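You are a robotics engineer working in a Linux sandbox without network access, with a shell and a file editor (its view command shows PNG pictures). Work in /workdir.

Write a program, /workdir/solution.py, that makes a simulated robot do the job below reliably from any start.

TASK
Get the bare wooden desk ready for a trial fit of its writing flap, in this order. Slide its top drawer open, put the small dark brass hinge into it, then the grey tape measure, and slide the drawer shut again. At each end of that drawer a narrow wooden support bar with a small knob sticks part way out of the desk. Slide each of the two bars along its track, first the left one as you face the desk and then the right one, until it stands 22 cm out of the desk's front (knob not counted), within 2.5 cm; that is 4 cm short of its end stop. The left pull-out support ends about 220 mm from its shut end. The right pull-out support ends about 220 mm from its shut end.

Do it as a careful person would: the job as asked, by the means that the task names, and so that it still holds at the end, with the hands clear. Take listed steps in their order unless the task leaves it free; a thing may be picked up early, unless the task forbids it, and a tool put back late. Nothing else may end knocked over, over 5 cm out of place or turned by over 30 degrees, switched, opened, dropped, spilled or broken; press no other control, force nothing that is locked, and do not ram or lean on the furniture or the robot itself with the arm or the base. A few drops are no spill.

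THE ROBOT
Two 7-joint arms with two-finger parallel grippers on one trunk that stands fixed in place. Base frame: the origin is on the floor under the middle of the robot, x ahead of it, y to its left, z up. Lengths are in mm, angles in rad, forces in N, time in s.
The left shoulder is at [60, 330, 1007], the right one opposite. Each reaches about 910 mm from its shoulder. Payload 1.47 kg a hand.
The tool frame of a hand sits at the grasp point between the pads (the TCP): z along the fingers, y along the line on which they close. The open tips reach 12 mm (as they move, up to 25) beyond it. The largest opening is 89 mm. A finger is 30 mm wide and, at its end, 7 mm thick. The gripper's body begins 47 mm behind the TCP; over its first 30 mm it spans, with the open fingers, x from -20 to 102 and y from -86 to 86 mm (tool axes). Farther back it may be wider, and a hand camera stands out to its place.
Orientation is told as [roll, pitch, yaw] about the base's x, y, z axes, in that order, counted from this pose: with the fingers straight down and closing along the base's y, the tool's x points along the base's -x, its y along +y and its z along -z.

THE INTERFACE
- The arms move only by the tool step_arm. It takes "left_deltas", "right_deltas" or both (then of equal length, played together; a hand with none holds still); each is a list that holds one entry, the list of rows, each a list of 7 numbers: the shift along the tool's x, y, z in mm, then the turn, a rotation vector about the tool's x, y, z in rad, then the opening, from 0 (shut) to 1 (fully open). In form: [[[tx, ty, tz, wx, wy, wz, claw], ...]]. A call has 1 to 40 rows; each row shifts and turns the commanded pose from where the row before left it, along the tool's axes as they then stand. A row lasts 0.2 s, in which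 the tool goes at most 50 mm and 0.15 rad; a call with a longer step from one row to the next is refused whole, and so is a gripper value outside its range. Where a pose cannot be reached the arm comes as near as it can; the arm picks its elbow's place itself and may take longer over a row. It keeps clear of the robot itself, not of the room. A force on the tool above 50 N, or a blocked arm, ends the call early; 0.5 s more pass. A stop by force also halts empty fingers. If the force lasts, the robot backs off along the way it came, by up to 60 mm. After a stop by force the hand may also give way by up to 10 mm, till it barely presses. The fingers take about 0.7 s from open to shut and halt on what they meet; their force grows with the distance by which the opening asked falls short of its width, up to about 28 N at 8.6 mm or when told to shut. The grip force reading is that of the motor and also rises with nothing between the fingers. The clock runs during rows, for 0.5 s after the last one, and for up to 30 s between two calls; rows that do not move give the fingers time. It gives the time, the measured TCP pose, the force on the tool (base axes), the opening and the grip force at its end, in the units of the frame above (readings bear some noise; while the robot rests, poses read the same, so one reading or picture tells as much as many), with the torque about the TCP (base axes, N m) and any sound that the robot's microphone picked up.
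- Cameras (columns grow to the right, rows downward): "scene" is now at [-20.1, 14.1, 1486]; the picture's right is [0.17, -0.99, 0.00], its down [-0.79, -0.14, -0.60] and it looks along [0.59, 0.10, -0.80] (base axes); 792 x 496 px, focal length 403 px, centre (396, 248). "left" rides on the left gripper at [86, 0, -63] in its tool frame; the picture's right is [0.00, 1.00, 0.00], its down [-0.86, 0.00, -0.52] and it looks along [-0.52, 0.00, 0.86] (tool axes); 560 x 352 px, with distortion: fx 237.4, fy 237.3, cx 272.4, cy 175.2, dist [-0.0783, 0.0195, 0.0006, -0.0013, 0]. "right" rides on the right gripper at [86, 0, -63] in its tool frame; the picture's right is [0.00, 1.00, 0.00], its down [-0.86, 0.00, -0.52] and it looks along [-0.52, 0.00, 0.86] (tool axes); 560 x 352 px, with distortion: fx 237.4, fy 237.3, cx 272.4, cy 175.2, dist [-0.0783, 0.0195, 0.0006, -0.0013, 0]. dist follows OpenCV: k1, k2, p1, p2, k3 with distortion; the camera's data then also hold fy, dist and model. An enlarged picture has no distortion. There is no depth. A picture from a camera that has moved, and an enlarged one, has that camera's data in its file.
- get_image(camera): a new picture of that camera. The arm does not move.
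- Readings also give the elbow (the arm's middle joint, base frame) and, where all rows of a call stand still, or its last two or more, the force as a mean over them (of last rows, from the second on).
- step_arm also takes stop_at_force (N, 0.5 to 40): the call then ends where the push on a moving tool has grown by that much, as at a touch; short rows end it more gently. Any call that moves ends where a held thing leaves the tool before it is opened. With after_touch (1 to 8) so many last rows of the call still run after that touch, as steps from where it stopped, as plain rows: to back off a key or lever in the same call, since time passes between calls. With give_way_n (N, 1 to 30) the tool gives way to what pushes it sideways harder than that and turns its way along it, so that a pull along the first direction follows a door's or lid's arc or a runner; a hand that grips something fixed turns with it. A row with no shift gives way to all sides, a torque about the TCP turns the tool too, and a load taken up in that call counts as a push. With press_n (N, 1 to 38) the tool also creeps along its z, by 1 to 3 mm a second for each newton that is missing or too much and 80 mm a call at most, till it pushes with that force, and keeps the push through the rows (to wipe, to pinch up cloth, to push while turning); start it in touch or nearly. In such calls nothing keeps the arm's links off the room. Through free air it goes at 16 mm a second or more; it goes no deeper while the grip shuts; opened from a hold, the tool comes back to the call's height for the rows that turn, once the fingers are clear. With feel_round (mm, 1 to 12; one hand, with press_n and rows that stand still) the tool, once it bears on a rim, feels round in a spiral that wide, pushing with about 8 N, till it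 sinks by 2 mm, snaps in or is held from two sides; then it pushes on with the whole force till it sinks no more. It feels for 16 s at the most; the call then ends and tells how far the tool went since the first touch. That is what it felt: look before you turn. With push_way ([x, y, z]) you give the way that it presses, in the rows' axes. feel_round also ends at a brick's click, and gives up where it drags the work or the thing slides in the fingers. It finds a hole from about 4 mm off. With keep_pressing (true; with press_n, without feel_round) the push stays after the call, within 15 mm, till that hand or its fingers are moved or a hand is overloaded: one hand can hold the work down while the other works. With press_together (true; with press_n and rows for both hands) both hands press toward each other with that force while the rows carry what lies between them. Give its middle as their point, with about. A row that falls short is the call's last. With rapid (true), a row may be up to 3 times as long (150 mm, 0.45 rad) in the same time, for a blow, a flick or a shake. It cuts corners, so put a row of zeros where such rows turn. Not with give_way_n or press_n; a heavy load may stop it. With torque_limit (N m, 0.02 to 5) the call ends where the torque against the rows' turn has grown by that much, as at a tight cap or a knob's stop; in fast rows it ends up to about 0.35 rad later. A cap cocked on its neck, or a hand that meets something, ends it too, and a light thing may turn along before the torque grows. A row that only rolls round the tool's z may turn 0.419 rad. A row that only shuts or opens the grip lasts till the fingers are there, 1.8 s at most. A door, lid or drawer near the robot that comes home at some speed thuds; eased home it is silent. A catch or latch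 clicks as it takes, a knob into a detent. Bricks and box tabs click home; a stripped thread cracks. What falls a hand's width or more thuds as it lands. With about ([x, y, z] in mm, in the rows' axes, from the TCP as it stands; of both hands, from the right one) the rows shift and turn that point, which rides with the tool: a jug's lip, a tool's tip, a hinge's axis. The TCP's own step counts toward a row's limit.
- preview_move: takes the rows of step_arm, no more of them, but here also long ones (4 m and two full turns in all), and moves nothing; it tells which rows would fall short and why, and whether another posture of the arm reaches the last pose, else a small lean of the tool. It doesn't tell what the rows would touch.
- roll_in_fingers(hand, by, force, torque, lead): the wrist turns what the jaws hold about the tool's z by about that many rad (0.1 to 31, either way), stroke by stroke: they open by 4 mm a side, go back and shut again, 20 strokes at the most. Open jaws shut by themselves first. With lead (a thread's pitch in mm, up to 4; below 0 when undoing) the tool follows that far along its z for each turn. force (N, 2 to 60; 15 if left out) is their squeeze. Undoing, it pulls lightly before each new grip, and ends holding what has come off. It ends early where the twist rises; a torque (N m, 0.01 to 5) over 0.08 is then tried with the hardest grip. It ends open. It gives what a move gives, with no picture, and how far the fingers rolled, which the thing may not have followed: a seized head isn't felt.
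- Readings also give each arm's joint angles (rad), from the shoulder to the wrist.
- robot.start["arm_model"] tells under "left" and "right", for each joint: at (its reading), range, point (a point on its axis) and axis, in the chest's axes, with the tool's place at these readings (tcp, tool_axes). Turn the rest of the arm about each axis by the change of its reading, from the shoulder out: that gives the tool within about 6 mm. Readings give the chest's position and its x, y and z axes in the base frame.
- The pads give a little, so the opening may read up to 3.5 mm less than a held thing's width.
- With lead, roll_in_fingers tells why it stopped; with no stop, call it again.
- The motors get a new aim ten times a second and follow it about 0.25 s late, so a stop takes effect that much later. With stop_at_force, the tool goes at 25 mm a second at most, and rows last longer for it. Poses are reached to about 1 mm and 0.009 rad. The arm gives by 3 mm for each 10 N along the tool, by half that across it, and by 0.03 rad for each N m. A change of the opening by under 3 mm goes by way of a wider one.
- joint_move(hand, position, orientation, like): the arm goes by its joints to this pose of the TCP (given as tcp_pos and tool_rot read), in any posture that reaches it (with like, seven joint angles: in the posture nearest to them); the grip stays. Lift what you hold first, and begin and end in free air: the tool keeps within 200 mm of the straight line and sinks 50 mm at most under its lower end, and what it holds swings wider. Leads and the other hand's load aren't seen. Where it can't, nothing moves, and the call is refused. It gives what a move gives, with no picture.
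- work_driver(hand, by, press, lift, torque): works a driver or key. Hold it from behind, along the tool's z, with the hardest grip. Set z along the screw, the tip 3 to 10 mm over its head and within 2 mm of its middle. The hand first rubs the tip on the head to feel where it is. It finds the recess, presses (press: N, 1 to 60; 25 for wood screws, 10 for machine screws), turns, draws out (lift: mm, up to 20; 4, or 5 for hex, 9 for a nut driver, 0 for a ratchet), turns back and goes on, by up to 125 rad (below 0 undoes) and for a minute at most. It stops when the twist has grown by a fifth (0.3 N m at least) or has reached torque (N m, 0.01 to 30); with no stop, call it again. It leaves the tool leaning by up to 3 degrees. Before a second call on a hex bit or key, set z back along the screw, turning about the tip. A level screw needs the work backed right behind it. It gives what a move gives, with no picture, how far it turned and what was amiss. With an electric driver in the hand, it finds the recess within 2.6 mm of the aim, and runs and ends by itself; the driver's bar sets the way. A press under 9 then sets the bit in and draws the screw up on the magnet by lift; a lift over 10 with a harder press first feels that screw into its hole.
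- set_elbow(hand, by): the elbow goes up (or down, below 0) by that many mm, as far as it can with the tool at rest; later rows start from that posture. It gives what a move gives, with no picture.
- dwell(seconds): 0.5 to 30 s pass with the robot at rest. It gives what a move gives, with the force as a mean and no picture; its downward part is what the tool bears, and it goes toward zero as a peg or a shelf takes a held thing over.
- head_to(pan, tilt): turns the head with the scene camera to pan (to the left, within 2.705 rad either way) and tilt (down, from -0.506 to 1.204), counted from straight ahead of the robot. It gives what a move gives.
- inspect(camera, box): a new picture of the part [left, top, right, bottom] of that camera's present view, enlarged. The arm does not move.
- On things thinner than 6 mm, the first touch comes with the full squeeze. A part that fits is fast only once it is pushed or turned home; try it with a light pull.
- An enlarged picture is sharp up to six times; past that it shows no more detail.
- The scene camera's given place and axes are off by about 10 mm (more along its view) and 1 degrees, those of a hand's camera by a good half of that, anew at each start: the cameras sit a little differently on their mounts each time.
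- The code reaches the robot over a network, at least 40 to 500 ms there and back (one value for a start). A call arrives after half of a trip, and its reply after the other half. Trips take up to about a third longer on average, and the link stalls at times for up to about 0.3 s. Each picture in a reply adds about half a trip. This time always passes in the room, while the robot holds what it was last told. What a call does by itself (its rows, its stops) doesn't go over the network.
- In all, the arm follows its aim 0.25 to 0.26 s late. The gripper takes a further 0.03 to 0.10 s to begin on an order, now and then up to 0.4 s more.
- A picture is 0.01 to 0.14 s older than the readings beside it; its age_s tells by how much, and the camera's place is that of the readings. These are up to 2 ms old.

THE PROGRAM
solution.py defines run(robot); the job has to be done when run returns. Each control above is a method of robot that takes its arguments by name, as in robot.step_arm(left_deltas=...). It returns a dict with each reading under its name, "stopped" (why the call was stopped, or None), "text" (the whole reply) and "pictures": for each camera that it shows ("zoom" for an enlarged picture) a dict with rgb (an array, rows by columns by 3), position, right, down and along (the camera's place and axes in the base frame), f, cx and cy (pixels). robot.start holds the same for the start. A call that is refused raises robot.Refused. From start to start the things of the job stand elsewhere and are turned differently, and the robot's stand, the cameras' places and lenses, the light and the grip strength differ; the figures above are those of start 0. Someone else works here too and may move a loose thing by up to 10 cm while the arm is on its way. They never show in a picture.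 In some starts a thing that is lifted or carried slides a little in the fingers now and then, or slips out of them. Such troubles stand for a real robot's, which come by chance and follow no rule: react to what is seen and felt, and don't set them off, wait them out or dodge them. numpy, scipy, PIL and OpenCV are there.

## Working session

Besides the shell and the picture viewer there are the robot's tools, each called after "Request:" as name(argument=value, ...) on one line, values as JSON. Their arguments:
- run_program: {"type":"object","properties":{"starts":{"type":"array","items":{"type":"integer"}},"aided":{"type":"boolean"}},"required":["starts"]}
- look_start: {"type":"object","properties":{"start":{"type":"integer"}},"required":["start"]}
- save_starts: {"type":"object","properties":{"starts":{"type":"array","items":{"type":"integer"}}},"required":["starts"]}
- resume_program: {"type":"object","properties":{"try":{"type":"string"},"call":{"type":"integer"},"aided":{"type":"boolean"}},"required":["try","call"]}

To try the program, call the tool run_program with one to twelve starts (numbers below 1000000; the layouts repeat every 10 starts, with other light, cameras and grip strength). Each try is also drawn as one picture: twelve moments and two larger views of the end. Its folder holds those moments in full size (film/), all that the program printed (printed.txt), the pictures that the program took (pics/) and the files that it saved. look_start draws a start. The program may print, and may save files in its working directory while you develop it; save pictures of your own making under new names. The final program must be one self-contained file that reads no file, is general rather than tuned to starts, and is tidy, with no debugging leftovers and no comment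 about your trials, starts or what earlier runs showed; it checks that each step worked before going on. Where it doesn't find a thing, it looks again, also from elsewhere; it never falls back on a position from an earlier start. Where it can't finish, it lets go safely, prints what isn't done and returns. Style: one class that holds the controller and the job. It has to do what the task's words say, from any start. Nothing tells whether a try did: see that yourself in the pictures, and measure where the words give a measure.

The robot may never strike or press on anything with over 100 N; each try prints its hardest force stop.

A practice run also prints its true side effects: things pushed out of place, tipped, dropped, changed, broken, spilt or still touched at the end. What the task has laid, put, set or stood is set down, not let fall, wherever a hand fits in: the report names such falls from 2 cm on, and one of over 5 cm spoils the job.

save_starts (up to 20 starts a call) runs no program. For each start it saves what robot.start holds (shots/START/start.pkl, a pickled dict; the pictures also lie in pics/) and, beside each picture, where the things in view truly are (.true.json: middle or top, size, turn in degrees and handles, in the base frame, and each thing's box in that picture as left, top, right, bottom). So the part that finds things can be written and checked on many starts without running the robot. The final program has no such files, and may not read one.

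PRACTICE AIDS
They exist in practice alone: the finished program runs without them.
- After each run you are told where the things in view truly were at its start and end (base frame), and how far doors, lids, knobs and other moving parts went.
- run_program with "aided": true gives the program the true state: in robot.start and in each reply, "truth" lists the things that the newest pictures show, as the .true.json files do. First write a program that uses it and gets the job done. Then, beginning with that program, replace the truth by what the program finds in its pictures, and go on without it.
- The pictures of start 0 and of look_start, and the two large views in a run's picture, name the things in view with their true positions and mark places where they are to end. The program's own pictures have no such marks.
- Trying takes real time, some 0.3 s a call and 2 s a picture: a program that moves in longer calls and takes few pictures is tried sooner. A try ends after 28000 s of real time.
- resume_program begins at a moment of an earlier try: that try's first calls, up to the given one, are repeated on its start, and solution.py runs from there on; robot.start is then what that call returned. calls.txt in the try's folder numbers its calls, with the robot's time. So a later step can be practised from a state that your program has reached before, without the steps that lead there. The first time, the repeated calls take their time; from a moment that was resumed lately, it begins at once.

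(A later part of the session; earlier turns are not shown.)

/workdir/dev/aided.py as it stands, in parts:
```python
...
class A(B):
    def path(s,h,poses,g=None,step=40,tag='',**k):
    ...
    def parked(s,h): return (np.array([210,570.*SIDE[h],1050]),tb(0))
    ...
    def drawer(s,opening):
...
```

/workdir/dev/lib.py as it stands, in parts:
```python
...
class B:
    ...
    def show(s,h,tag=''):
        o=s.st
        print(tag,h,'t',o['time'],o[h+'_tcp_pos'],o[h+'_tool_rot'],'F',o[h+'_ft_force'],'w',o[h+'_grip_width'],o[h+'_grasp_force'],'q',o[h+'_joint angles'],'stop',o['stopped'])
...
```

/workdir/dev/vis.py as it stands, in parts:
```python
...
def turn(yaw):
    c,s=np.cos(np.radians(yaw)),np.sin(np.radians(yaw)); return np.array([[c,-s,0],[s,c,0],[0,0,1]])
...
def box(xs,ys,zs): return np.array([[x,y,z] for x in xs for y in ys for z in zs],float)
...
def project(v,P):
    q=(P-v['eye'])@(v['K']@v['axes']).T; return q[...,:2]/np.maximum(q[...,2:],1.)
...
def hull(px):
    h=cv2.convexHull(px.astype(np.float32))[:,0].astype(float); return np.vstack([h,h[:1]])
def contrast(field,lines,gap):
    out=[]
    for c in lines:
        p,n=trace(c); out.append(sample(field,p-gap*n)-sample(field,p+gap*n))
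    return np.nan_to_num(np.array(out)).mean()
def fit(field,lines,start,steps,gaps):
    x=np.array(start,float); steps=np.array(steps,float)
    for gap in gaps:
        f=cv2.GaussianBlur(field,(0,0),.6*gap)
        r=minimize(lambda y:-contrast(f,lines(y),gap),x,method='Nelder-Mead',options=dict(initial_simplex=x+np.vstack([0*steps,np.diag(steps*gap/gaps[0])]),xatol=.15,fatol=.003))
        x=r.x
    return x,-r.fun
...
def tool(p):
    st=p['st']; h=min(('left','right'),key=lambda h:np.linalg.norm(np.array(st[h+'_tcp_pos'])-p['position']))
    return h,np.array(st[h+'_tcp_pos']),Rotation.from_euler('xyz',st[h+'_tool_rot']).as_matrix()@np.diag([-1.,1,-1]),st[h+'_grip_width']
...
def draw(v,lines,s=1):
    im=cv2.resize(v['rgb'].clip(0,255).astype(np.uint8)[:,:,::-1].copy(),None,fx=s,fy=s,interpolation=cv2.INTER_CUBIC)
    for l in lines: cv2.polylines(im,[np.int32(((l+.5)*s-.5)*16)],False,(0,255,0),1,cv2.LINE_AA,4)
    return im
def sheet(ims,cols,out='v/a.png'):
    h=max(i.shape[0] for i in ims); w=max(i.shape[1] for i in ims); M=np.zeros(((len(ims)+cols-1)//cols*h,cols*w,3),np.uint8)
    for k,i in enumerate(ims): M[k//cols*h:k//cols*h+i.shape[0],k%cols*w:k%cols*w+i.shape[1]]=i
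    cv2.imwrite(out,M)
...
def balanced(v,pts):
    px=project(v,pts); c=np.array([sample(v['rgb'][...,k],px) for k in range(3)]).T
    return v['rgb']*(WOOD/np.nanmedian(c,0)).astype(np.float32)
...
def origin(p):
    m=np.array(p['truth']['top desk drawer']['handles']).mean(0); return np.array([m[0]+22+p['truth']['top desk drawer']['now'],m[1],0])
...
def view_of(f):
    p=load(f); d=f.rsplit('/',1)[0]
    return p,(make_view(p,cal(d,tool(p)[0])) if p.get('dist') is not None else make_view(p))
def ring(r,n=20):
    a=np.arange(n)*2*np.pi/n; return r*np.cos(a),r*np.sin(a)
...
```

```bash
cd /workdir; cat >> dev/vis.py <<'EOF'
def warmth(rgb):
    return np.log((rgb[...,0]+8)/(rgb[...,2]+8))
def wood(rgb):
    w=warmth(rgb); lo,hi=np.percentile(w,(30,93)); 
    return w,lo,hi
EOF
cat > v/t5.py <<'EOF'
import sys; sys.path.insert(0,'dev')
from vis import *
fs=sorted(glob.glob('runs/008*/first.pkl'))+sorted(glob.glob('runs/010*/first.pkl'))
def DESK(zb=50,zt=775,ut=205,w=420): return np.vstack([box([0,440],[-w,w],[zb,zt]),box([ut,440],[-426,426],[1045,1060])])
S=DESK()
ims=[];E=[]
for f in fs:
    p,v=view_of(f); o=origin(p)
    w=cv2.GaussianBlur(warmth(v['rgb']),(0,0),1); 
    base=np.median(w); m=(w>base+.25)&(v['rgb'][...,0]>30)
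    n,lab,st,cen=cv2.connectedComponentsWithStats(m.astype(np.uint8)); k=1+np.argmax(st[1:,4])
    top=np.median(w[lab==k]); F=np.clip((w-top+.3)/.25,0,1)
    d=np.linalg.inv(v['K']@v['axes'])@[*cen[k],1]; c=v['eye']+d*(730-v['eye'][2])/d[2]
    lines=lambda x:[hull(project(v,S@turn(x[2]).T+[x[0],x[1],0]))]
    x,q=fit(F,lines,(c[0],c[1],0),(40,40,6),(24,12,6,3))
    lines4=lambda x:[hull(project(v,S@turn(x[2]).T+[x[0],x[1],x[3]]))]
    x4,q4=fit(F,lines4,(*x,0),(10,10,2,10),(6,3,2))
    print(f,'%.2f %.2f'%(base,top),c-o,x-[o[0],o[1],0],'%.2f'%q,x4-[o[0],o[1],0,0],'%.2f'%q4); E.append([*(x-[o[0],o[1],0]),*(x4-[o[0],o[1],0,0])])
    if len(ims)<4: ims.append(draw(v,lines4(x4),2)[60:760,300:1200])
print(np.mean(E,0),np.std(E,0))
sheet(ims,2)
EOF
python3 v/t5.py
```

```text
runs/008_start20/first.pkl 0.05 0.46 [144.21  22.99 730.  ] [-50.39  16.86  -2.81] 0.32 [-33.24   0.81   0.03 -31.05] 0.53
runs/008_start21/first.pkl 0.10 0.49 [242.05  28.39 730.  ] [33.06 -0.75  1.85] 0.51 [20.93  7.98 -0.74 15.68] 0.60
runs/008_start22/first.pkl 0.08 0.49 [201.61  25.11 730.  ] [ 9.13 24.86 -2.85] 0.47 [ 21.02  14.58   0.6  -15.99] 0.60
runs/008_start23/first.pkl 0.02 0.43 [231.21 -31.14 730.  ] [ 12.39 -25.08   0.71] 0.62 [  7.85 -27.94   1.17   5.93] 0.55
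runs/008_start24/first.pkl 0.15 0.51 [195.7  -25.57 730.  ] [ -3.36 -15.4    1.21] 0.55 [  7.85 -12.17  -0.12 -10.55] 0.60
runs/008_start25/first.pkl 0.15 0.49 [217.41  25.94 730.  ] [ 12.37 -13.72   0.72] 0.63 [  3.81 -12.    -0.46   7.6 ] 0.60
runs/008_start26/first.pkl 0.08 0.48 [207.13  50.67 730.  ] [ 9.98 20.81 -0.05] 0.71 [12.38 20.5   0.15 -0.78] 0.60
runs/008_start27/first.pkl 0.10 0.51 [176.07 -12.03 730.  ] [-39.    25.72  -1.15] 0.44 [ -0.55   3.98  -1.56 -20.93] 0.61
runs/008_start28/first.pkl 0.01 0.42 [225.63  39.12 730.  ] [19.55 22.62 -0.08] 0.68 [20.46 22.52 -0.1  -0.35] 0.57
runs/008_start29/first.pkl 0.10 0.44 [191.65  14.36 730.  ] [ -3.06 -19.89   0.54] 0.69 [ -0.52 -20.08   0.85  -1.65] 0.60
runs/010_start26/first.pkl 0.08 0.48 [207.19  50.64 730.  ] [10.01 20.8  -0.05] 0.71 [12.6  20.43  0.15 -0.85] 0.60
runs/010_start27/first.pkl 0.10 0.51 [176.1  -11.49 730.  ] [-38.51  26.19  -1.19] 0.44 [ -0.33   3.74  -1.5  -21.21] 0.61
runs/010_start30/first.pkl 0.05 0.46 [197.21  35.87 730.  ] [-13.65   5.32  -0.38] 0.67 [-10.75   5.25  -0.04  -0.47] 0.57
runs/010_start31/first.pkl 0.02 0.42 [209.22  51.89 730.  ] [ 8.98 36.21 -1.89] 0.67 [ 9.93 36.89 -2.15 -0.56] 0.55
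runs/010_start32/first.pkl 0.17 0.51 [212.56  33.75 730.  ] [ 5.42 17.46  1.19] 0.59 [-1.91 19.59  0.55  8.53] 0.58
runs/010_start33/first.pkl 0.05 0.46 [187.87 -30.49 730.  ] [-42.45 -39.26  -1.46] 0.45 [ -3.67 -23.68  -0.28 -20.7 ] 0.57
runs/010_start34/first.pkl 0.07 0.47 [195.49 -16.42 730.  ] [-8.55 -2.77  0.03] 0.70 [-7.6  -2.01 -0.17 -1.33] 0.61
runs/010_start35/first.pkl 0.01 0.42 [237.45  52.36 730.  ] [33.55  4.1   1.85] 0.63 [20.13  6.08 -0.06 11.84] 0.63
runs/010_start36/first.pkl 0.08 0.46 [202.54  15.77 730.  ] [ 2.47 -2.1  -2.06] 0.70 [ 1.05 -1.69 -2.22  1.58] 0.60
runs/010_start37/first.pkl 0.14 0.54 [176.58  16.84 730.  ] [-32.94  37.69   0.6 ] 0.49 [ -5.4   23.51  -0.01 -15.26] 0.58
runs/010_start38/first.pkl 0.09 0.42 [231.29  -0.29 730.  ] [17.48 -1.17 -0.56] 0.43 [  6.95 -22.05   1.97  13.38] 0.50
runs/010_start39/first.pkl 0.06 0.47 [176.88  26.25 730.  ] [ 6.51  7.79 -3.17] 0.36 [ 21.57   4.77  -0.01 -29.65] 0.62
[-2.32  6.65 -0.41  4.66  3.14 -0.18 -4.85] [23.59 20.    1.46 12.82 16.99  0.98 13.45]
```

View /workdir/v/a.png

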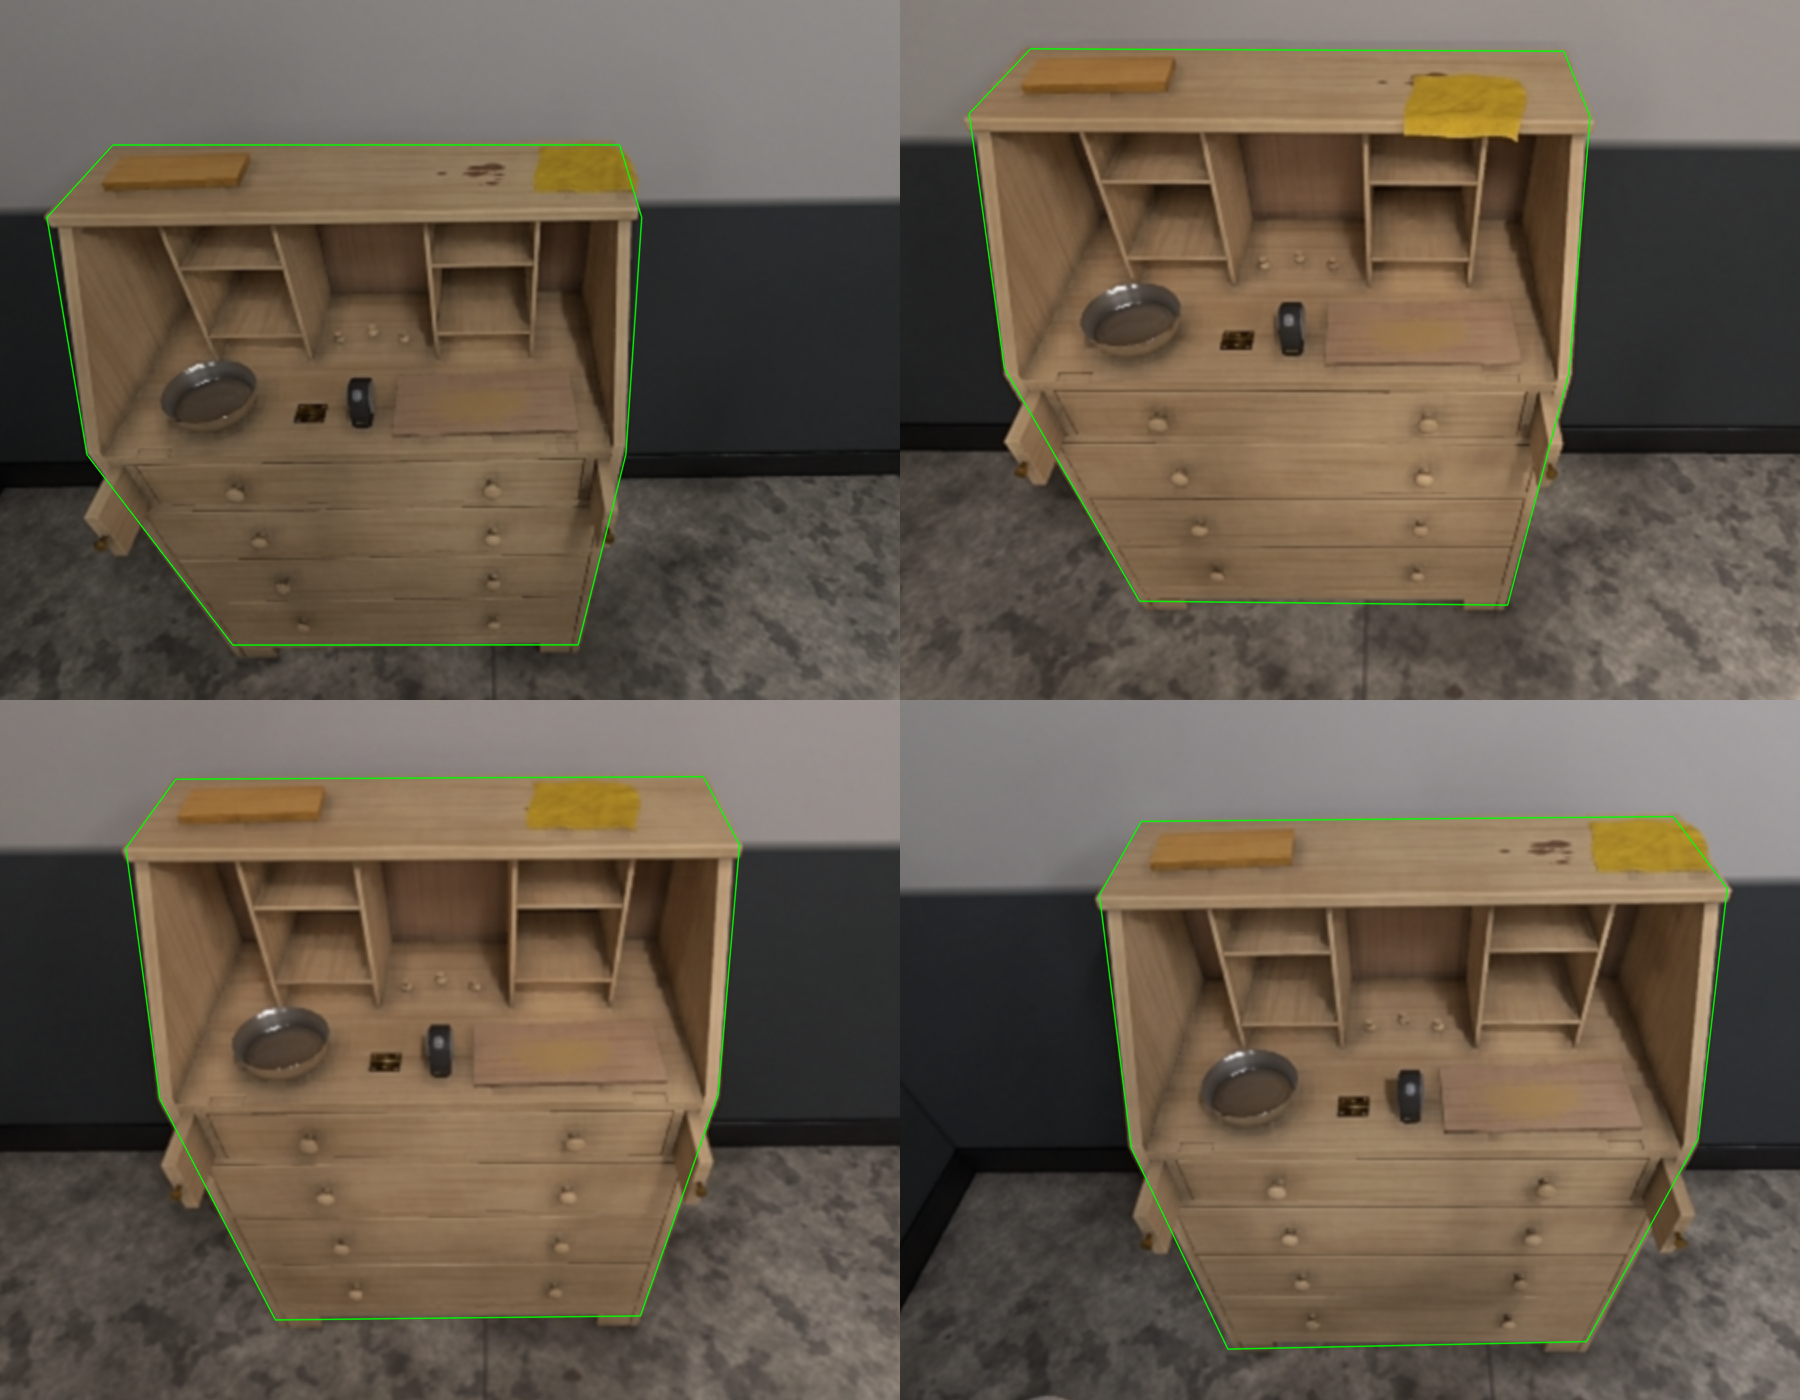

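```bash
cd /workdir; cat >> dev/vis.py <<'EOF'
def lathe(profile,n=16):
    return np.vstack([np.c_[np.full(n,u),*ring(r,n)] for u,r in profile])
def best(field,lines,starts,gap):
    f=cv2.GaussianBlur(field,(0,0),.6*gap); return max(starts,key=lambda x:contrast(f,lines(x),gap))
EOF
cat > v/t6.py <<'EOF'
import sys; sys.path.insert(0,'dev')
from vis import *
ims=[];E=[];E2=[]
KN=lathe([(8,9),(1,16),(-2,16),(-9,8)])
BK=lathe([(4,8.5),(0,8.5),(-7,6)])
for s in range(20,30):
  for n,z in(('knob_a',760),('knob_c',738)):
    try: p,v=view_of(f'runs/008_start{s}/{n}.pkl')
    except FileNotFoundError: continue
    o=origin(p); kv=210*np.sign(tool(p)[1][1]-o[1]); o=o+[-p['truth']['top desk drawer']['now'],kv,0]
    rgb=balanced(v,o+box(np.arange(4,16,4),np.arange(-100,100,4),[z])); F=np.clip((warmth(rgb)-.22)/.26,0,1)
    lines=lambda x:[project(v,np.array([[0,110,z],[0,-110,z]])@turn(x[1]).T+o+[x[0],0,0])]
    x=best(F,lines,[(u,0) for u in range(-60,60,4)],5); x,q=fit(F,lines,x,(3,2),(5,2.5))
    l2=lambda y:[hull(project(v,KN+o+[y[0]-22,y[1],686]))]
    y=best(F,l2,[(x[0],w) for w in range(-60,60,4)],4); y,q2=fit(F,l2,y,(3,3),(4,2))
    print(s,n,'cam u %.1f'%(v['eye']-o)[0],x,'%.2f'%q,y,'%.2f'%q2)
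    if s<23:
        u=project(v,o+[-22,0,686]).astype(int); ims.append(draw(v,lines(x)+l2(y),4)[4*u[1]-130:4*u[1]+130,4*u[0]-130:4*u[0]+130])
for s in range(20,30):
  for h,sg in(('left',1),('right',-1)):
   r=''
   for n in 'abe':
    try: p,v=view_of(f'runs/008_start{s}/bar_{h}_{n}.pkl')
    except FileNotFoundError: continue
    o=origin(p); out=p['truth'][h+' pull-out support']['now']
    Y=np.log(v['rgb']+8)@np.float32([-1.3,2,-.7]); F=np.clip((Y-np.median(Y)-.04)/.16,0,1)
    l2=lambda y:[hull(project(v,BK+o+[-y[0]-18,y[1]+388*sg,690]))]
    y=best(F,l2,[(u,w) for u in range(0,270,4) for w in(-8,0,8)],4); y,q2=fit(F,l2,y,(3,3),(4,2))
    r+='  %s %s %.2f'%(n,y-[out,0],q2)
    if s<22:
        u=project(v,o+[-out-18,388*sg,690]).astype(int); ims.append(draw(v,l2(y),4)[4*u[1]-130:4*u[1]+130,4*u[0]-130:4*u[0]+130])
   print(s,h,r)
sheet(ims,6)
EOF
python3 v/t6.py
```

```text
20 knob_a cam u 1.1 [-45.06   3.58] 0.03 [-49.56  39.51] 0.13
20 knob_c cam u 31.6 [-60.45  10.11] 0.03 [-47.32 -35.71] 0.00
21 knob_a cam u -0.8 [-36.45   4.27] 0.02 [-36.3  -24.51] 0.06
21 knob_c cam u 32.6 [-31.43  -1.14] 0.02 [-37.38  64.15] 0.13
22 knob_a cam u 1.6 [-49.47  -0.31] 0.02 [-40.2   -3.19] 0.02
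22 knob_c cam u 34.6 [-45.64   9.32] 0.04 [-36.79 -17.62] 0.03
23 knob_a cam u 7.1 [41.72 -2.73] 0.09 [ 23.86 -40.84] 0.14
23 knob_c cam u 37.6 [-49.33   0.28] 0.04 [-59.9  -63.49] 0.21
24 knob_a cam u 0.2 [47.13  7.18] 0.13 [ 52.99 -62.51] 0.00
24 knob_c cam u 27.1 [-48.63  -0.68] 0.02 [-51.55 -20.9 ] 0.19
25 knob_a cam u -0.6 [-49.39   0.62] 0.02 [-50.36   9.46] 0.13
25 knob_c cam u 34.1 [16.  0.] 0.00 [ 18.61 -78.01] 0.15
26 knob_a cam u 3.5 [-45.67   1.33] 0.02 [-49.55  34.72] 0.14
26 knob_c cam u 39.0 [-28.93  -1.64] 0.03 [-31.62  38.04] 0.12
27 knob_a cam u 3.5 [46.92 12.69] 0.12 [ 46.92 -60.  ] 0.00
27 knob_c cam u 33.8 [16.  0.] 0.00 [17.94 49.83] 0.15
28 knob_a cam u -4.7 [-48.37  -2.62] 0.03 [-47.52  70.47] 0.12
28 knob_c cam u 25.5 [-9.05  0.46] 0.02 [-1.54  0.43] 0.34
29 knob_a cam u 2.3 [-48.43  -2.49] 0.02 [-52.07   9.37] 0.13
29 knob_c cam u 34.9 [-35.2    3.66] 0.03 [-42.49  18.02] 0.12
20 left   a [-2.61  0.35] 0.50  b [-3.04 -0.03] 0.44  e [0.85 0.15] 0.45
20 right   a [-4.76 -1.16] 0.38  b [-3.52  0.09] 0.42  e [1.25 0.53] 0.36
21 left   a [-3.49 -1.06] 0.41  b [-3.32 -0.72] 0.38  e [0.2  0.13] 0.37
21 right   a [-0.9   0.33] 0.39  b [-0.95 -0.09] 0.39  e [3.83 0.66] 0.38
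22 left   a [-0.46 -1.99] 0.40  b [-1.7  -0.55] 0.37  e [ 3.64 -1.02] 0.40
22 right   a [-1.1   0.41] 0.34  b [-1.73  1.  ] 0.37  e [3.62 2.2 ] 0.36
23 left   a [-0.75  0.58] 0.42  b [-1.5   0.28] 0.43  e [5.06 1.1 ] 0.33
23 right   a [-0.01 -1.38] 0.44  b [-1.15 -1.22] 0.43  e [ 3.32 -0.56] 0.39
24 left   a [-2.74 -1.75] 0.43  b [-2.78 -1.33] 0.41  e [ 0.03 -1.3 ] 0.47
24 right   a [-1.56  0.2 ] 0.36  b [-2.08 -0.14] 0.38  e [ 3.23 -1.77] 0.35
25 left   a [-1.51 -3.15] 0.45  b [-1.9  -2.49] 0.46  e [ 2.21 -2.83] 0.42
25 right   a [-0.35 -0.94] 0.44  b [-0.87 -0.61] 0.45  e [ 3.46 -0.35] 0.47
26 left   a [-2.56 -0.75] 0.47  b [-2.36  0.36] 0.44  e [2.18 0.87] 0.41
26 right   a [-2.11 -0.82] 0.42  b [-2.27 -0.36] 0.41  e [2.   0.21] 0.41
27 left   a [-0.68 -0.96] 0.42  b [-2.12 -0.47] 0.36  e [3.72 0.62] 0.33
27 right   a [-2.78 -0.9 ] 0.34  b [-2.56 -0.33] 0.37  e [3.58 1.9 ] 0.34
28 left   a [-3.62 -1.83] 0.36  b [-3.89 -0.33] 0.36  e [1.95 1.54] 0.33
28 right   a [-1.81  0.33] 0.29  b [-2.39  0.36] 0.36  e [1.86 2.78] 0.34
29 left   a [-2.55 -0.46] 0.43  b [-1.98 -0.36] 0.43  e [2.84 0.97] 0.36
29 right   a [-1.82  0.46] 0.46  b [-1.93  0.17] 0.42  e [3.22 1.18] 0.38
```

View /workdir/v/a.png

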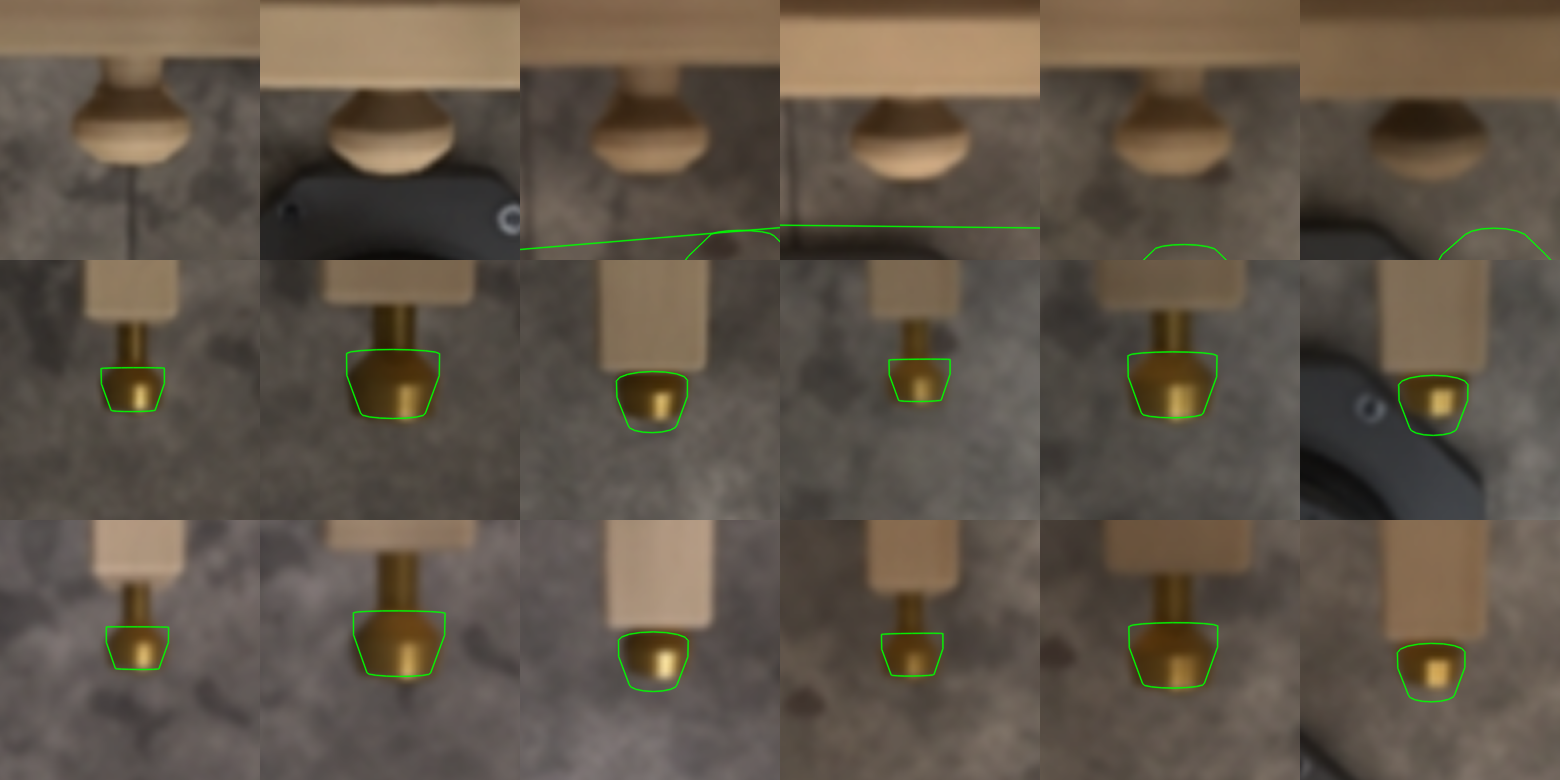

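```bash
cd /workdir; sed -i 's/np.array(\[\[0,110,z\],\[0,-110,z\]\])/np.array([[0,-110,z],[0,110,z]])/; s/BK=lathe(.*/BK=lathe([(7,4.5),(2,8.5),(-1,8.5),(-6,6)])/' v/t6.py; python3 v/t6.py | head -28
```

```text
20 knob_a cam u 1.1 [-1.54 -0.51] 0.52 [0.29 0.87] 0.37
20 knob_c cam u 31.6 [-1.86 -0.13] 0.50 [-1.59  0.12] 0.36
21 knob_a cam u -0.8 [-3.06 -0.11] 0.55 [-2.18  1.75] 0.36
21 knob_c cam u 32.6 [-3.53  0.11] 0.47 [-3.38  0.55] 0.29
22 knob_a cam u 1.6 [-2.72  0.52] 0.58 [-2.32 -0.63] 0.31
22 knob_c cam u 34.6 [-2.89  0.68] 0.60 [-1.87  1.13] 0.39
23 knob_a cam u 7.1 [-2.5   0.24] 0.50 [-2.53  0.81] 0.29
23 knob_c cam u 37.6 [-4.12 -0.08] 0.42 [-5.29 -0.96] 0.29
24 knob_a cam u 0.2 [-1.82  0.  ] 0.53 [ 0.1  -0.69] 0.35
24 knob_c cam u 27.1 [-2.16  0.13] 0.45 [-1.45 -1.2 ] 0.25
25 knob_a cam u -0.6 [-2.3  -0.07] 0.53 [-1.05 -2.13] 0.38
25 knob_c cam u 34.1 [-2.63  0.1 ] 0.49 [-2.2  -3.12] 0.28
26 knob_a cam u 3.5 [-1.23  0.21] 0.54 [0.36 0.36] 0.39
26 knob_c cam u 39.0 [-1.67  0.3 ] 0.50 [-1.02  0.12] 0.32
27 knob_a cam u 3.5 [-2.45 -0.14] 0.53 [-1.59  0.23] 0.35
27 knob_c cam u 33.8 [-2.62  0.09] 0.48 [-2.19 -0.42] 0.28
28 knob_a cam u -4.7 [-5.1   0.47] 0.55 [-2.22  1.24] 0.33
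28 knob_c cam u 25.5 [-2.57  0.5 ] 0.57 [-1.48  0.43] 0.34
29 knob_a cam u 2.3 [-1.58  0.25] 0.57 [0.15 0.22] 0.41
29 knob_c cam u 34.9 [-2.2   0.37] 0.53 [-0.81  0.24] 0.35
20 left   a [-1.47  0.45] 0.56  b [-1.65 -0.01] 0.48  e [2.19 0.23] 0.43
20 right   a [-3.92 -1.64] 0.40  b [-2.02 -0.26] 0.43  e [2.76 0.1 ] 0.33
21 left   a [-1.87 -1.11] 0.42  b [-2.33 -1.66] 0.39  e [ 1.93 -0.32] 0.38
21 right   a [ 0.1  -0.38] 0.41  b [ 0.06 -1.08] 0.40  e [4.86 0.63] 0.38
22 left   a [ 1.   -1.86] 0.42  b [-0.53 -1.69] 0.37  e [ 5.31 -1.08] 0.39
22 right   a [-0.05 -1.33] 0.36  b [-0.71  1.95] 0.35  e [5.15 1.25] 0.35
23 left   a [0.75 0.75] 0.46  b [-0.12  0.02] 0.45  e [6.38 0.42] 0.32
23 right   a [ 1.52 -1.32] 0.46  b [-0.15 -1.78] 0.45  e [ 4.99 -0.68] 0.38
```

View /workdir/v/a.png

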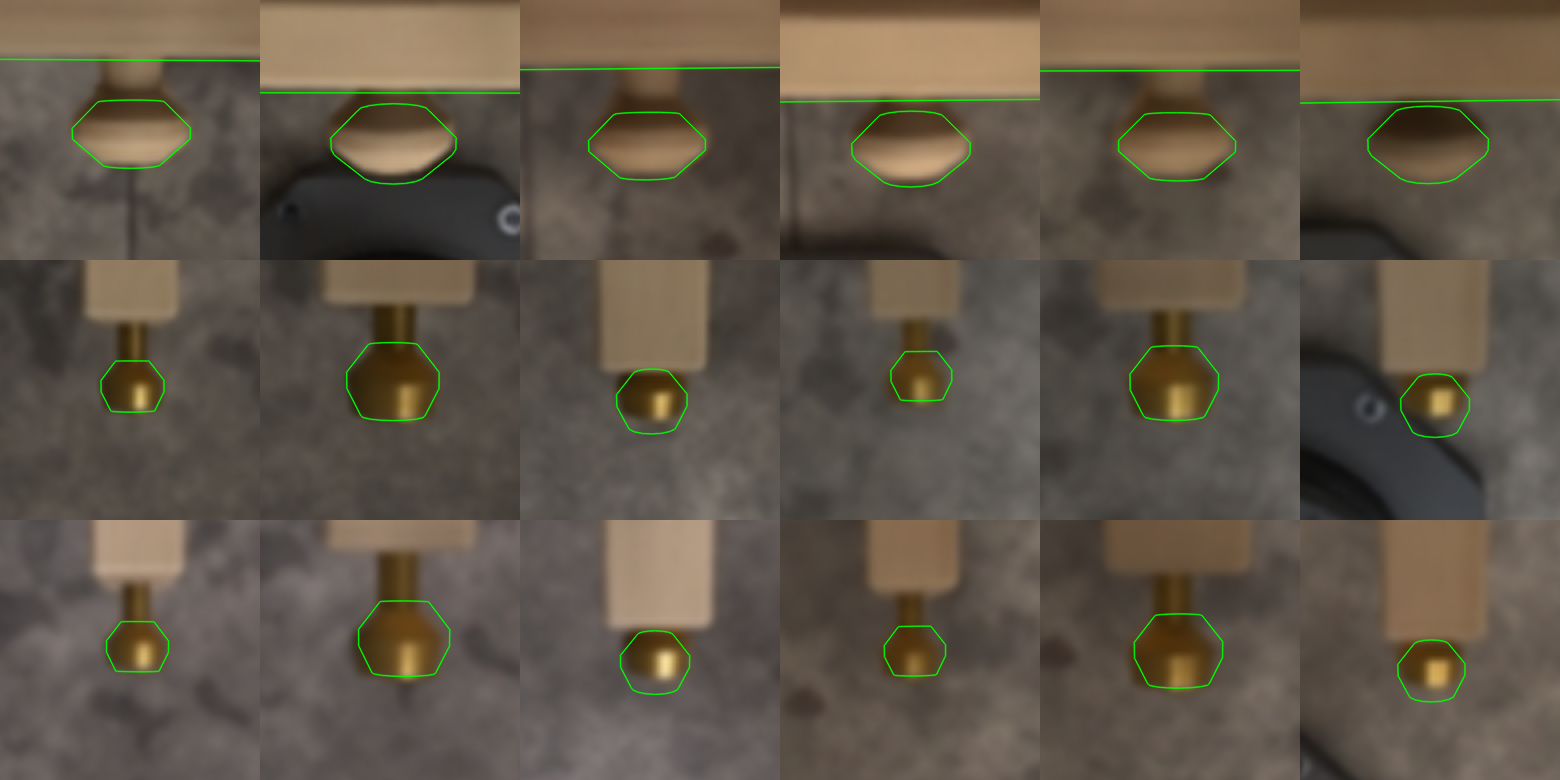

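Create /workdir/dev/job.py:
```python
"""Gets the desk ready: hinge and tape measure into the top drawer, then both support bars out.

Lengths are in mm and angles in degrees. Places are given in the desk's frame: its origin is on
the floor under the middle of the desk's front, x runs into the desk, y to the left and z up.
Everything is found by fitting the outline of its known shape to a colour cue in a picture.
"""
from functools import partial
from itertools import product
from types import SimpleNamespace as Record

import cv2
import numpy as np
from scipy.ndimage import gaussian_filter, map_coordinates, maximum_filter
from scipy.optimize import minimize
from scipy.spatial import ConvexHull
from scipy.spatial.transform import Rotation

SIDE = {"left": 1, "right": -1}
SHOULDER = np.array([60.0, 330, 1007])      # base frame, left arm
READY = np.array([330.0, 330, 1050])
PARKED = np.array([210.0, 570, 1050])
PARKED_JOINTS = [-0.5, -0.78, -0.33, 2.4, -0.23, 1.5, -0.7]
FULL_WIDTH = 89.0
WRIST_REACH = 649.0

DESK_TOP = 760.0
DRAWER_FLOOR = 642.0
DRAWER_RIM = 738.0
DRAWER_KNOB = np.array([-20.0, 210, 686])   # left knob of the shut drawer
BAR_KNOB = np.array([-16.0, 388, 690])      # knob of the left bar at its shut end
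BAR_GOAL = 220.0
FREE_HEIGHT = 885.0                         # a hand this high passes over all loose things
UP = np.array([0.0, 0, 1])
AHEAD = np.array([1.0, 0, 0])


# ---------------------------------------------------------------- geometry

def turn(yaw):
    return Rotation.from_euler("z", yaw, degrees=True).as_matrix()


def hand_axes(tilt, yaw=0.0):
    """Tool axes with the camera on the far side and the fingers leaning forward by tilt."""
    cos, sin = np.cos(np.radians(tilt)), np.sin(np.radians(tilt))
    return turn(yaw) @ np.array([[cos, 0, sin], [0, -1, 0], [sin, 0, -cos]])


def mirrored(point, hand):
    return point * [1, SIDE[hand], 1]


def raised(pose, height):
    return pose[0] + height * UP, pose[1]


def between(poses, step, twist=0.12):
    """Evenly spaced poses along straight lines through the given ones."""
    path = [poses[0]]
    for (start, axes), (end, end_axes) in zip(poses, poses[1:]):
        spin = Rotation.from_matrix(axes.T @ end_axes).as_rotvec()
        count = max(np.linalg.norm(end - start) / step, np.linalg.norm(spin) / twist, 1)
        for part in np.linspace(0, 1, int(np.ceil(count)) + 1)[1:]:
            path.append((start + (end - start) * part,
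                         axes @ Rotation.from_rotvec(spin * part).as_matrix()))
    return path


def grid(xs, ys, zs):
    return np.array(list(product(xs, ys, zs)), float)


def lathe(profile, axis):
    """Points of a round body, from (place along the axis, radius) pairs."""
    angles = np.linspace(0, 2 * np.pi, 20, endpoint=False)
    return np.roll([[place, radius * np.cos(a), radius * np.sin(a)]
                    for place, radius in profile for a in angles], axis, 1)


def faces(points):
    return np.unique(ConvexHull(points).equations.round(4), axis=0)


def clearance(points, solids):
    """How far the points stay outside the convex solids, each given by its faces."""
    return min(((points @ solid[:, :3].T + solid[:, 3]).max(1).min() for solid in solids),
               default=np.inf)


def tip_reach(width):
    """How far the fingertips, which swing on an arc, reach beyond the TCP."""
    return np.sqrt(55 ** 2 - (width / 2 - 9) ** 2) - 30


def finger_points(width, side):
    depths = np.arange(0, 74, 6.1)
    thickness = np.interp(depths, (0, 25, 46, 61), (7, 10, 19, 41))
    return np.vstack([grid((-15, 0, 15), side * (width / 2 + np.linspace(0, thick, 3)),
                           [tip_reach(width) - depth]) for depth, thick in zip(depths, thickness)])


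def hand_points(width):
    return np.vstack([finger_points(width, 1), finger_points(width, -1), HAND_BODY])


PALM = grid((-20, 0, 20), range(-45, 46, 15), [-47])
HAND_BODY = np.vstack([PALM, grid((-38, -13, 13, 38), range(-55, 56, 22), (-77, -105)),
                       grid((45, 70, 102), (-18, 0, 18), (-60, -95)),
                       lathe([(-back, 60) for back in range(130, 340, 40)], 2)])
CAMERA = np.array([86.0, 0, -63])
FINGER_EDGE = np.array([[15, 7, -20], [15, 7, 0], [15, 0.5, 0], [-15, 0, 0], [-15, 0, -30]])

DESK_SHAPE = np.vstack([grid((0, 440), (-420, 420), (50, 775)),
                        grid((205, 440), (-426, 426), (1045, 1060))])
DESK_SOLIDS = [faces(grid((227, 440), (-420, 420), (DESK_TOP, 1060))),
               faces(grid((203, 440), (-428, 428), (1038, 1075)))] + [
    faces(np.vstack([grid((0, 440), ys, (700, 780)), grid((203, 440), ys, [1060])]))
    for ys in ((398, 422), (-398, -422))]
DRAWER_KNOB_SHAPE = lathe([(9, 9), (2, 16), (-1, 16), (-8, 8)], 0)
BAR_KNOB_SHAPE = lathe([(7, 4.5), (2, 8.5), (-1, 8.5), (-6, 6)], 0)
TAPE_SHAPE = np.vstack([lathe([(-17.5, 25), (-14, 34), (14, 34), (17.5, 25)], 1),
                        grid((-31, 31), (-14, 14), [-33.5])])

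# The ways in which each loose thing can rest; a grip is (yaw of the hand to the thing, width).
SHAPES = {
    "hinge": [Record(points=grid((-21.5, 21.5), (-25, 25), (1, 2)), height=5,
                     grips=((0, 50), (90, 43)))],
    "tape measure": [Record(points=TAPE_SHAPE + 33.5 * UP, height=67, grips=((0, 32), (90, 70))),
                     Record(points=TAPE_SHAPE[:, [0, 2, 1]] + 17 * UP, height=34,
                            grips=((0, 67), (90, 70)))],
    "dish": [Record(points=lathe([(41, 74), (42, 74)], 2), height=84, grips=())],
}


# ---------------------------------------------------------------- pictures

def make_view(picture, frame):
    """An undistorted picture with its camera's place and axes in the given frame."""
    origin, axes = frame
    lens = np.array([[picture["f"], 0, picture["cx"]],
                     [0, picture.get("fy", picture["f"]), picture["cy"]], [0, 0, 1.0]])
    rgb = np.asarray(picture["rgb"], np.float32)
    if picture.get("dist") is not None:
        maps = cv2.initUndistortRectifyMap(lens, np.array(picture["dist"], float), None, lens,
                                           rgb.shape[1::-1], cv2.CV_32FC1)
        rgb = cv2.remap(rgb, *maps, cv2.INTER_LINEAR, borderMode=cv2.BORDER_REPLICATE)
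    return Record(rgb=cv2.GaussianBlur(rgb, (0, 0), 0.7), lens=lens,
                  eye=(np.array(picture["position"]) - origin) @ axes,
                  axes=np.array([picture["right"], picture["down"], picture["along"]]) @ axes,
                  covered=np.zeros(rgb.shape[:2], np.uint8))


def remounted(view, change):
    """The view with its camera shifted along its own axes and rolled about its line of sight."""
    return Record(**{**vars(view), "eye": view.eye + change[:3] @ view.axes,
                     "axes": turn(change[3]) @ view.axes})


def project(view, points):
    rays = (points - view.eye) @ (view.lens @ view.axes).T
    return rays[..., :2] / np.maximum(rays[..., 2:], 1.0)


def outline(view, points):
    corners = cv2.convexHull(project(view, points).astype(np.float32))[:, 0].astype(float)
    return np.vstack([corners, corners[:1]])


def sample(field, pixels):
    return map_coordinates(field, [pixels[..., 1], pixels[..., 0]], order=1, cval=np.nan)


def softened(view, field, blur):
    """The blurred field, left undefined where the hand covers the picture."""
    soft = cv2.GaussianBlur(np.where(view.covered, 0, field).astype(np.float32), (0, 0), blur)
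    return np.where(view.covered, np.nan, soft)


def contrast(field, lines, gap):
    """The mean step of the field across the lines, read gap pixels inside and outside them."""
    steps = []
    for line in lines:
        run = np.r_[0, np.cumsum(np.hypot(*np.diff(line, axis=0).T))]
        along = (np.arange(90) + 0.5) / 90 * run[-1]
        index = np.maximum(np.searchsorted(run, along), 1)
        way = (line[index] - line[index - 1]) / np.maximum(np.diff(run)[index - 1, None], 1e-9)
        pixels = line[index - 1] + way * (along - run[index - 1])[:, None]
        out = gap * way[:, ::-1] * [1, -1]
        steps.append(sample(field, pixels - out) - sample(field, pixels + out))
    return np.nan_to_num(steps).mean()


def fit(view, field, lines, starts, spread, gaps):
    """The parameters for which lines(parameters) best follows the field's edges, and its score."""
    coarse = softened(view, field, 0.6 * gaps[0])
    best = np.array(max(starts, key=lambda start: contrast(coarse, lines(start), gaps[0])), float)
    for gap in gaps:
        soft = softened(view, field, 0.6 * gap)
        simplex = best + np.vstack([np.zeros(len(best)), np.diag(spread) * gap / gaps[0]])
        result = minimize(lambda guess: -contrast(soft, lines(guess), gap), best,
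                          method="Nelder-Mead",
                          options={"initial_simplex": simplex, "xatol": 0.2, "fatol": 0.004})
        best = result.x
    return best, -result.fun


def warmth(rgb):
    return np.log((rgb[..., 0] + 8) / (rgb[..., 2] + 8))


def wood_cue(rgb, wood_warmth):
    return np.clip((warmth(rgb) - wood_warmth + 0.37) / 0.28, 0, 1)


def brass_cue(rgb, ground):
    return np.clip(np.log((rgb + 8) / (ground + 8)) @ [-1.3, 2, -0.7], -0.05, 0.25) / 0.22


def dark_grey_cue(rgb, ground):
    rgb = rgb / ground * [150, 118, 84]
    return (np.clip((30 - rgb[..., 0] + rgb[..., 2]) / 20, 0, 1)
            * np.clip((125 - rgb[..., 1]) / 35, 0, 1))


def steel_cue(rgb, ground):
    return np.clip((warmth(ground) - warmth(rgb) - 0.03) / 0.15, 0, 1)


# For each loose thing: its cue, the least score that counts and the finest detail in mm.
LOOKS = {"hinge": (brass_cue, 0.22, 1.5), "tape measure": (dark_grey_cue, 0.3, 3.0),
         "dish": (steel_cue, 0.3, 5.0)}


def require(condition, trouble):
    if not condition:
        raise RuntimeError(trouble)


class DeskJob:
    """The robot's controller and the job that it does."""

    def __init__(self, robot):
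        self.robot = robot
        self.state = dict(robot.start)
        self.frame = (np.zeros(3), np.eye(3))       # the desk in the base frame
        self.head_frame = self.frame                # the same as the head camera sees it
        self.mounts = {hand: (np.zeros(4), 0.0) for hand in SIDE}
        self.widths = {hand: FULL_WIDTH for hand in SIDE}
        self.busy = None                            # the hand that is not parked
        self.carrying = False
        self.drawer_out = 0.0
        self.things = {}
        self.tried = []                             # grasps that have been tried

    # ------------------------------------------------------------ the job

    def run(self):
        steps = [("find the desk", self.find_desk, 3),
                 ("open the top drawer", self.open_drawer, 3),
                 ("put the hinge into the drawer", partial(self.stow, "hinge"), 10),
                 ("put the tape measure into the drawer", partial(self.stow, "tape measure"), 10),
                 ("shut the top drawer", partial(self.slide_drawer, 0.0, 4), 3),
                 ("slide the left bar out", partial(self.slide_bar, "left"), 3),
                 ("slide the right bar out", partial(self.slide_bar, "right"), 3)]
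        for index, (label, step, tries) in enumerate(steps):
            if not any(self.attempt(label, step) for _ in range(tries)):
                print("Not done: " + "; ".join(name for name, _, _ in steps[index:]) + ".")
                return
        print("The job is done.")

    def attempt(self, label, step):
        try:
            step()
            return True
        except (RuntimeError, self.robot.Refused) as trouble:
            print(f"Trying to {label}: {trouble}.")
            return False
        finally:
            self.withdraw()

    def find_desk(self):
        """Places the desk with the head camera, then exactly by both knobs of its top drawer."""
        for hand in SIDE:
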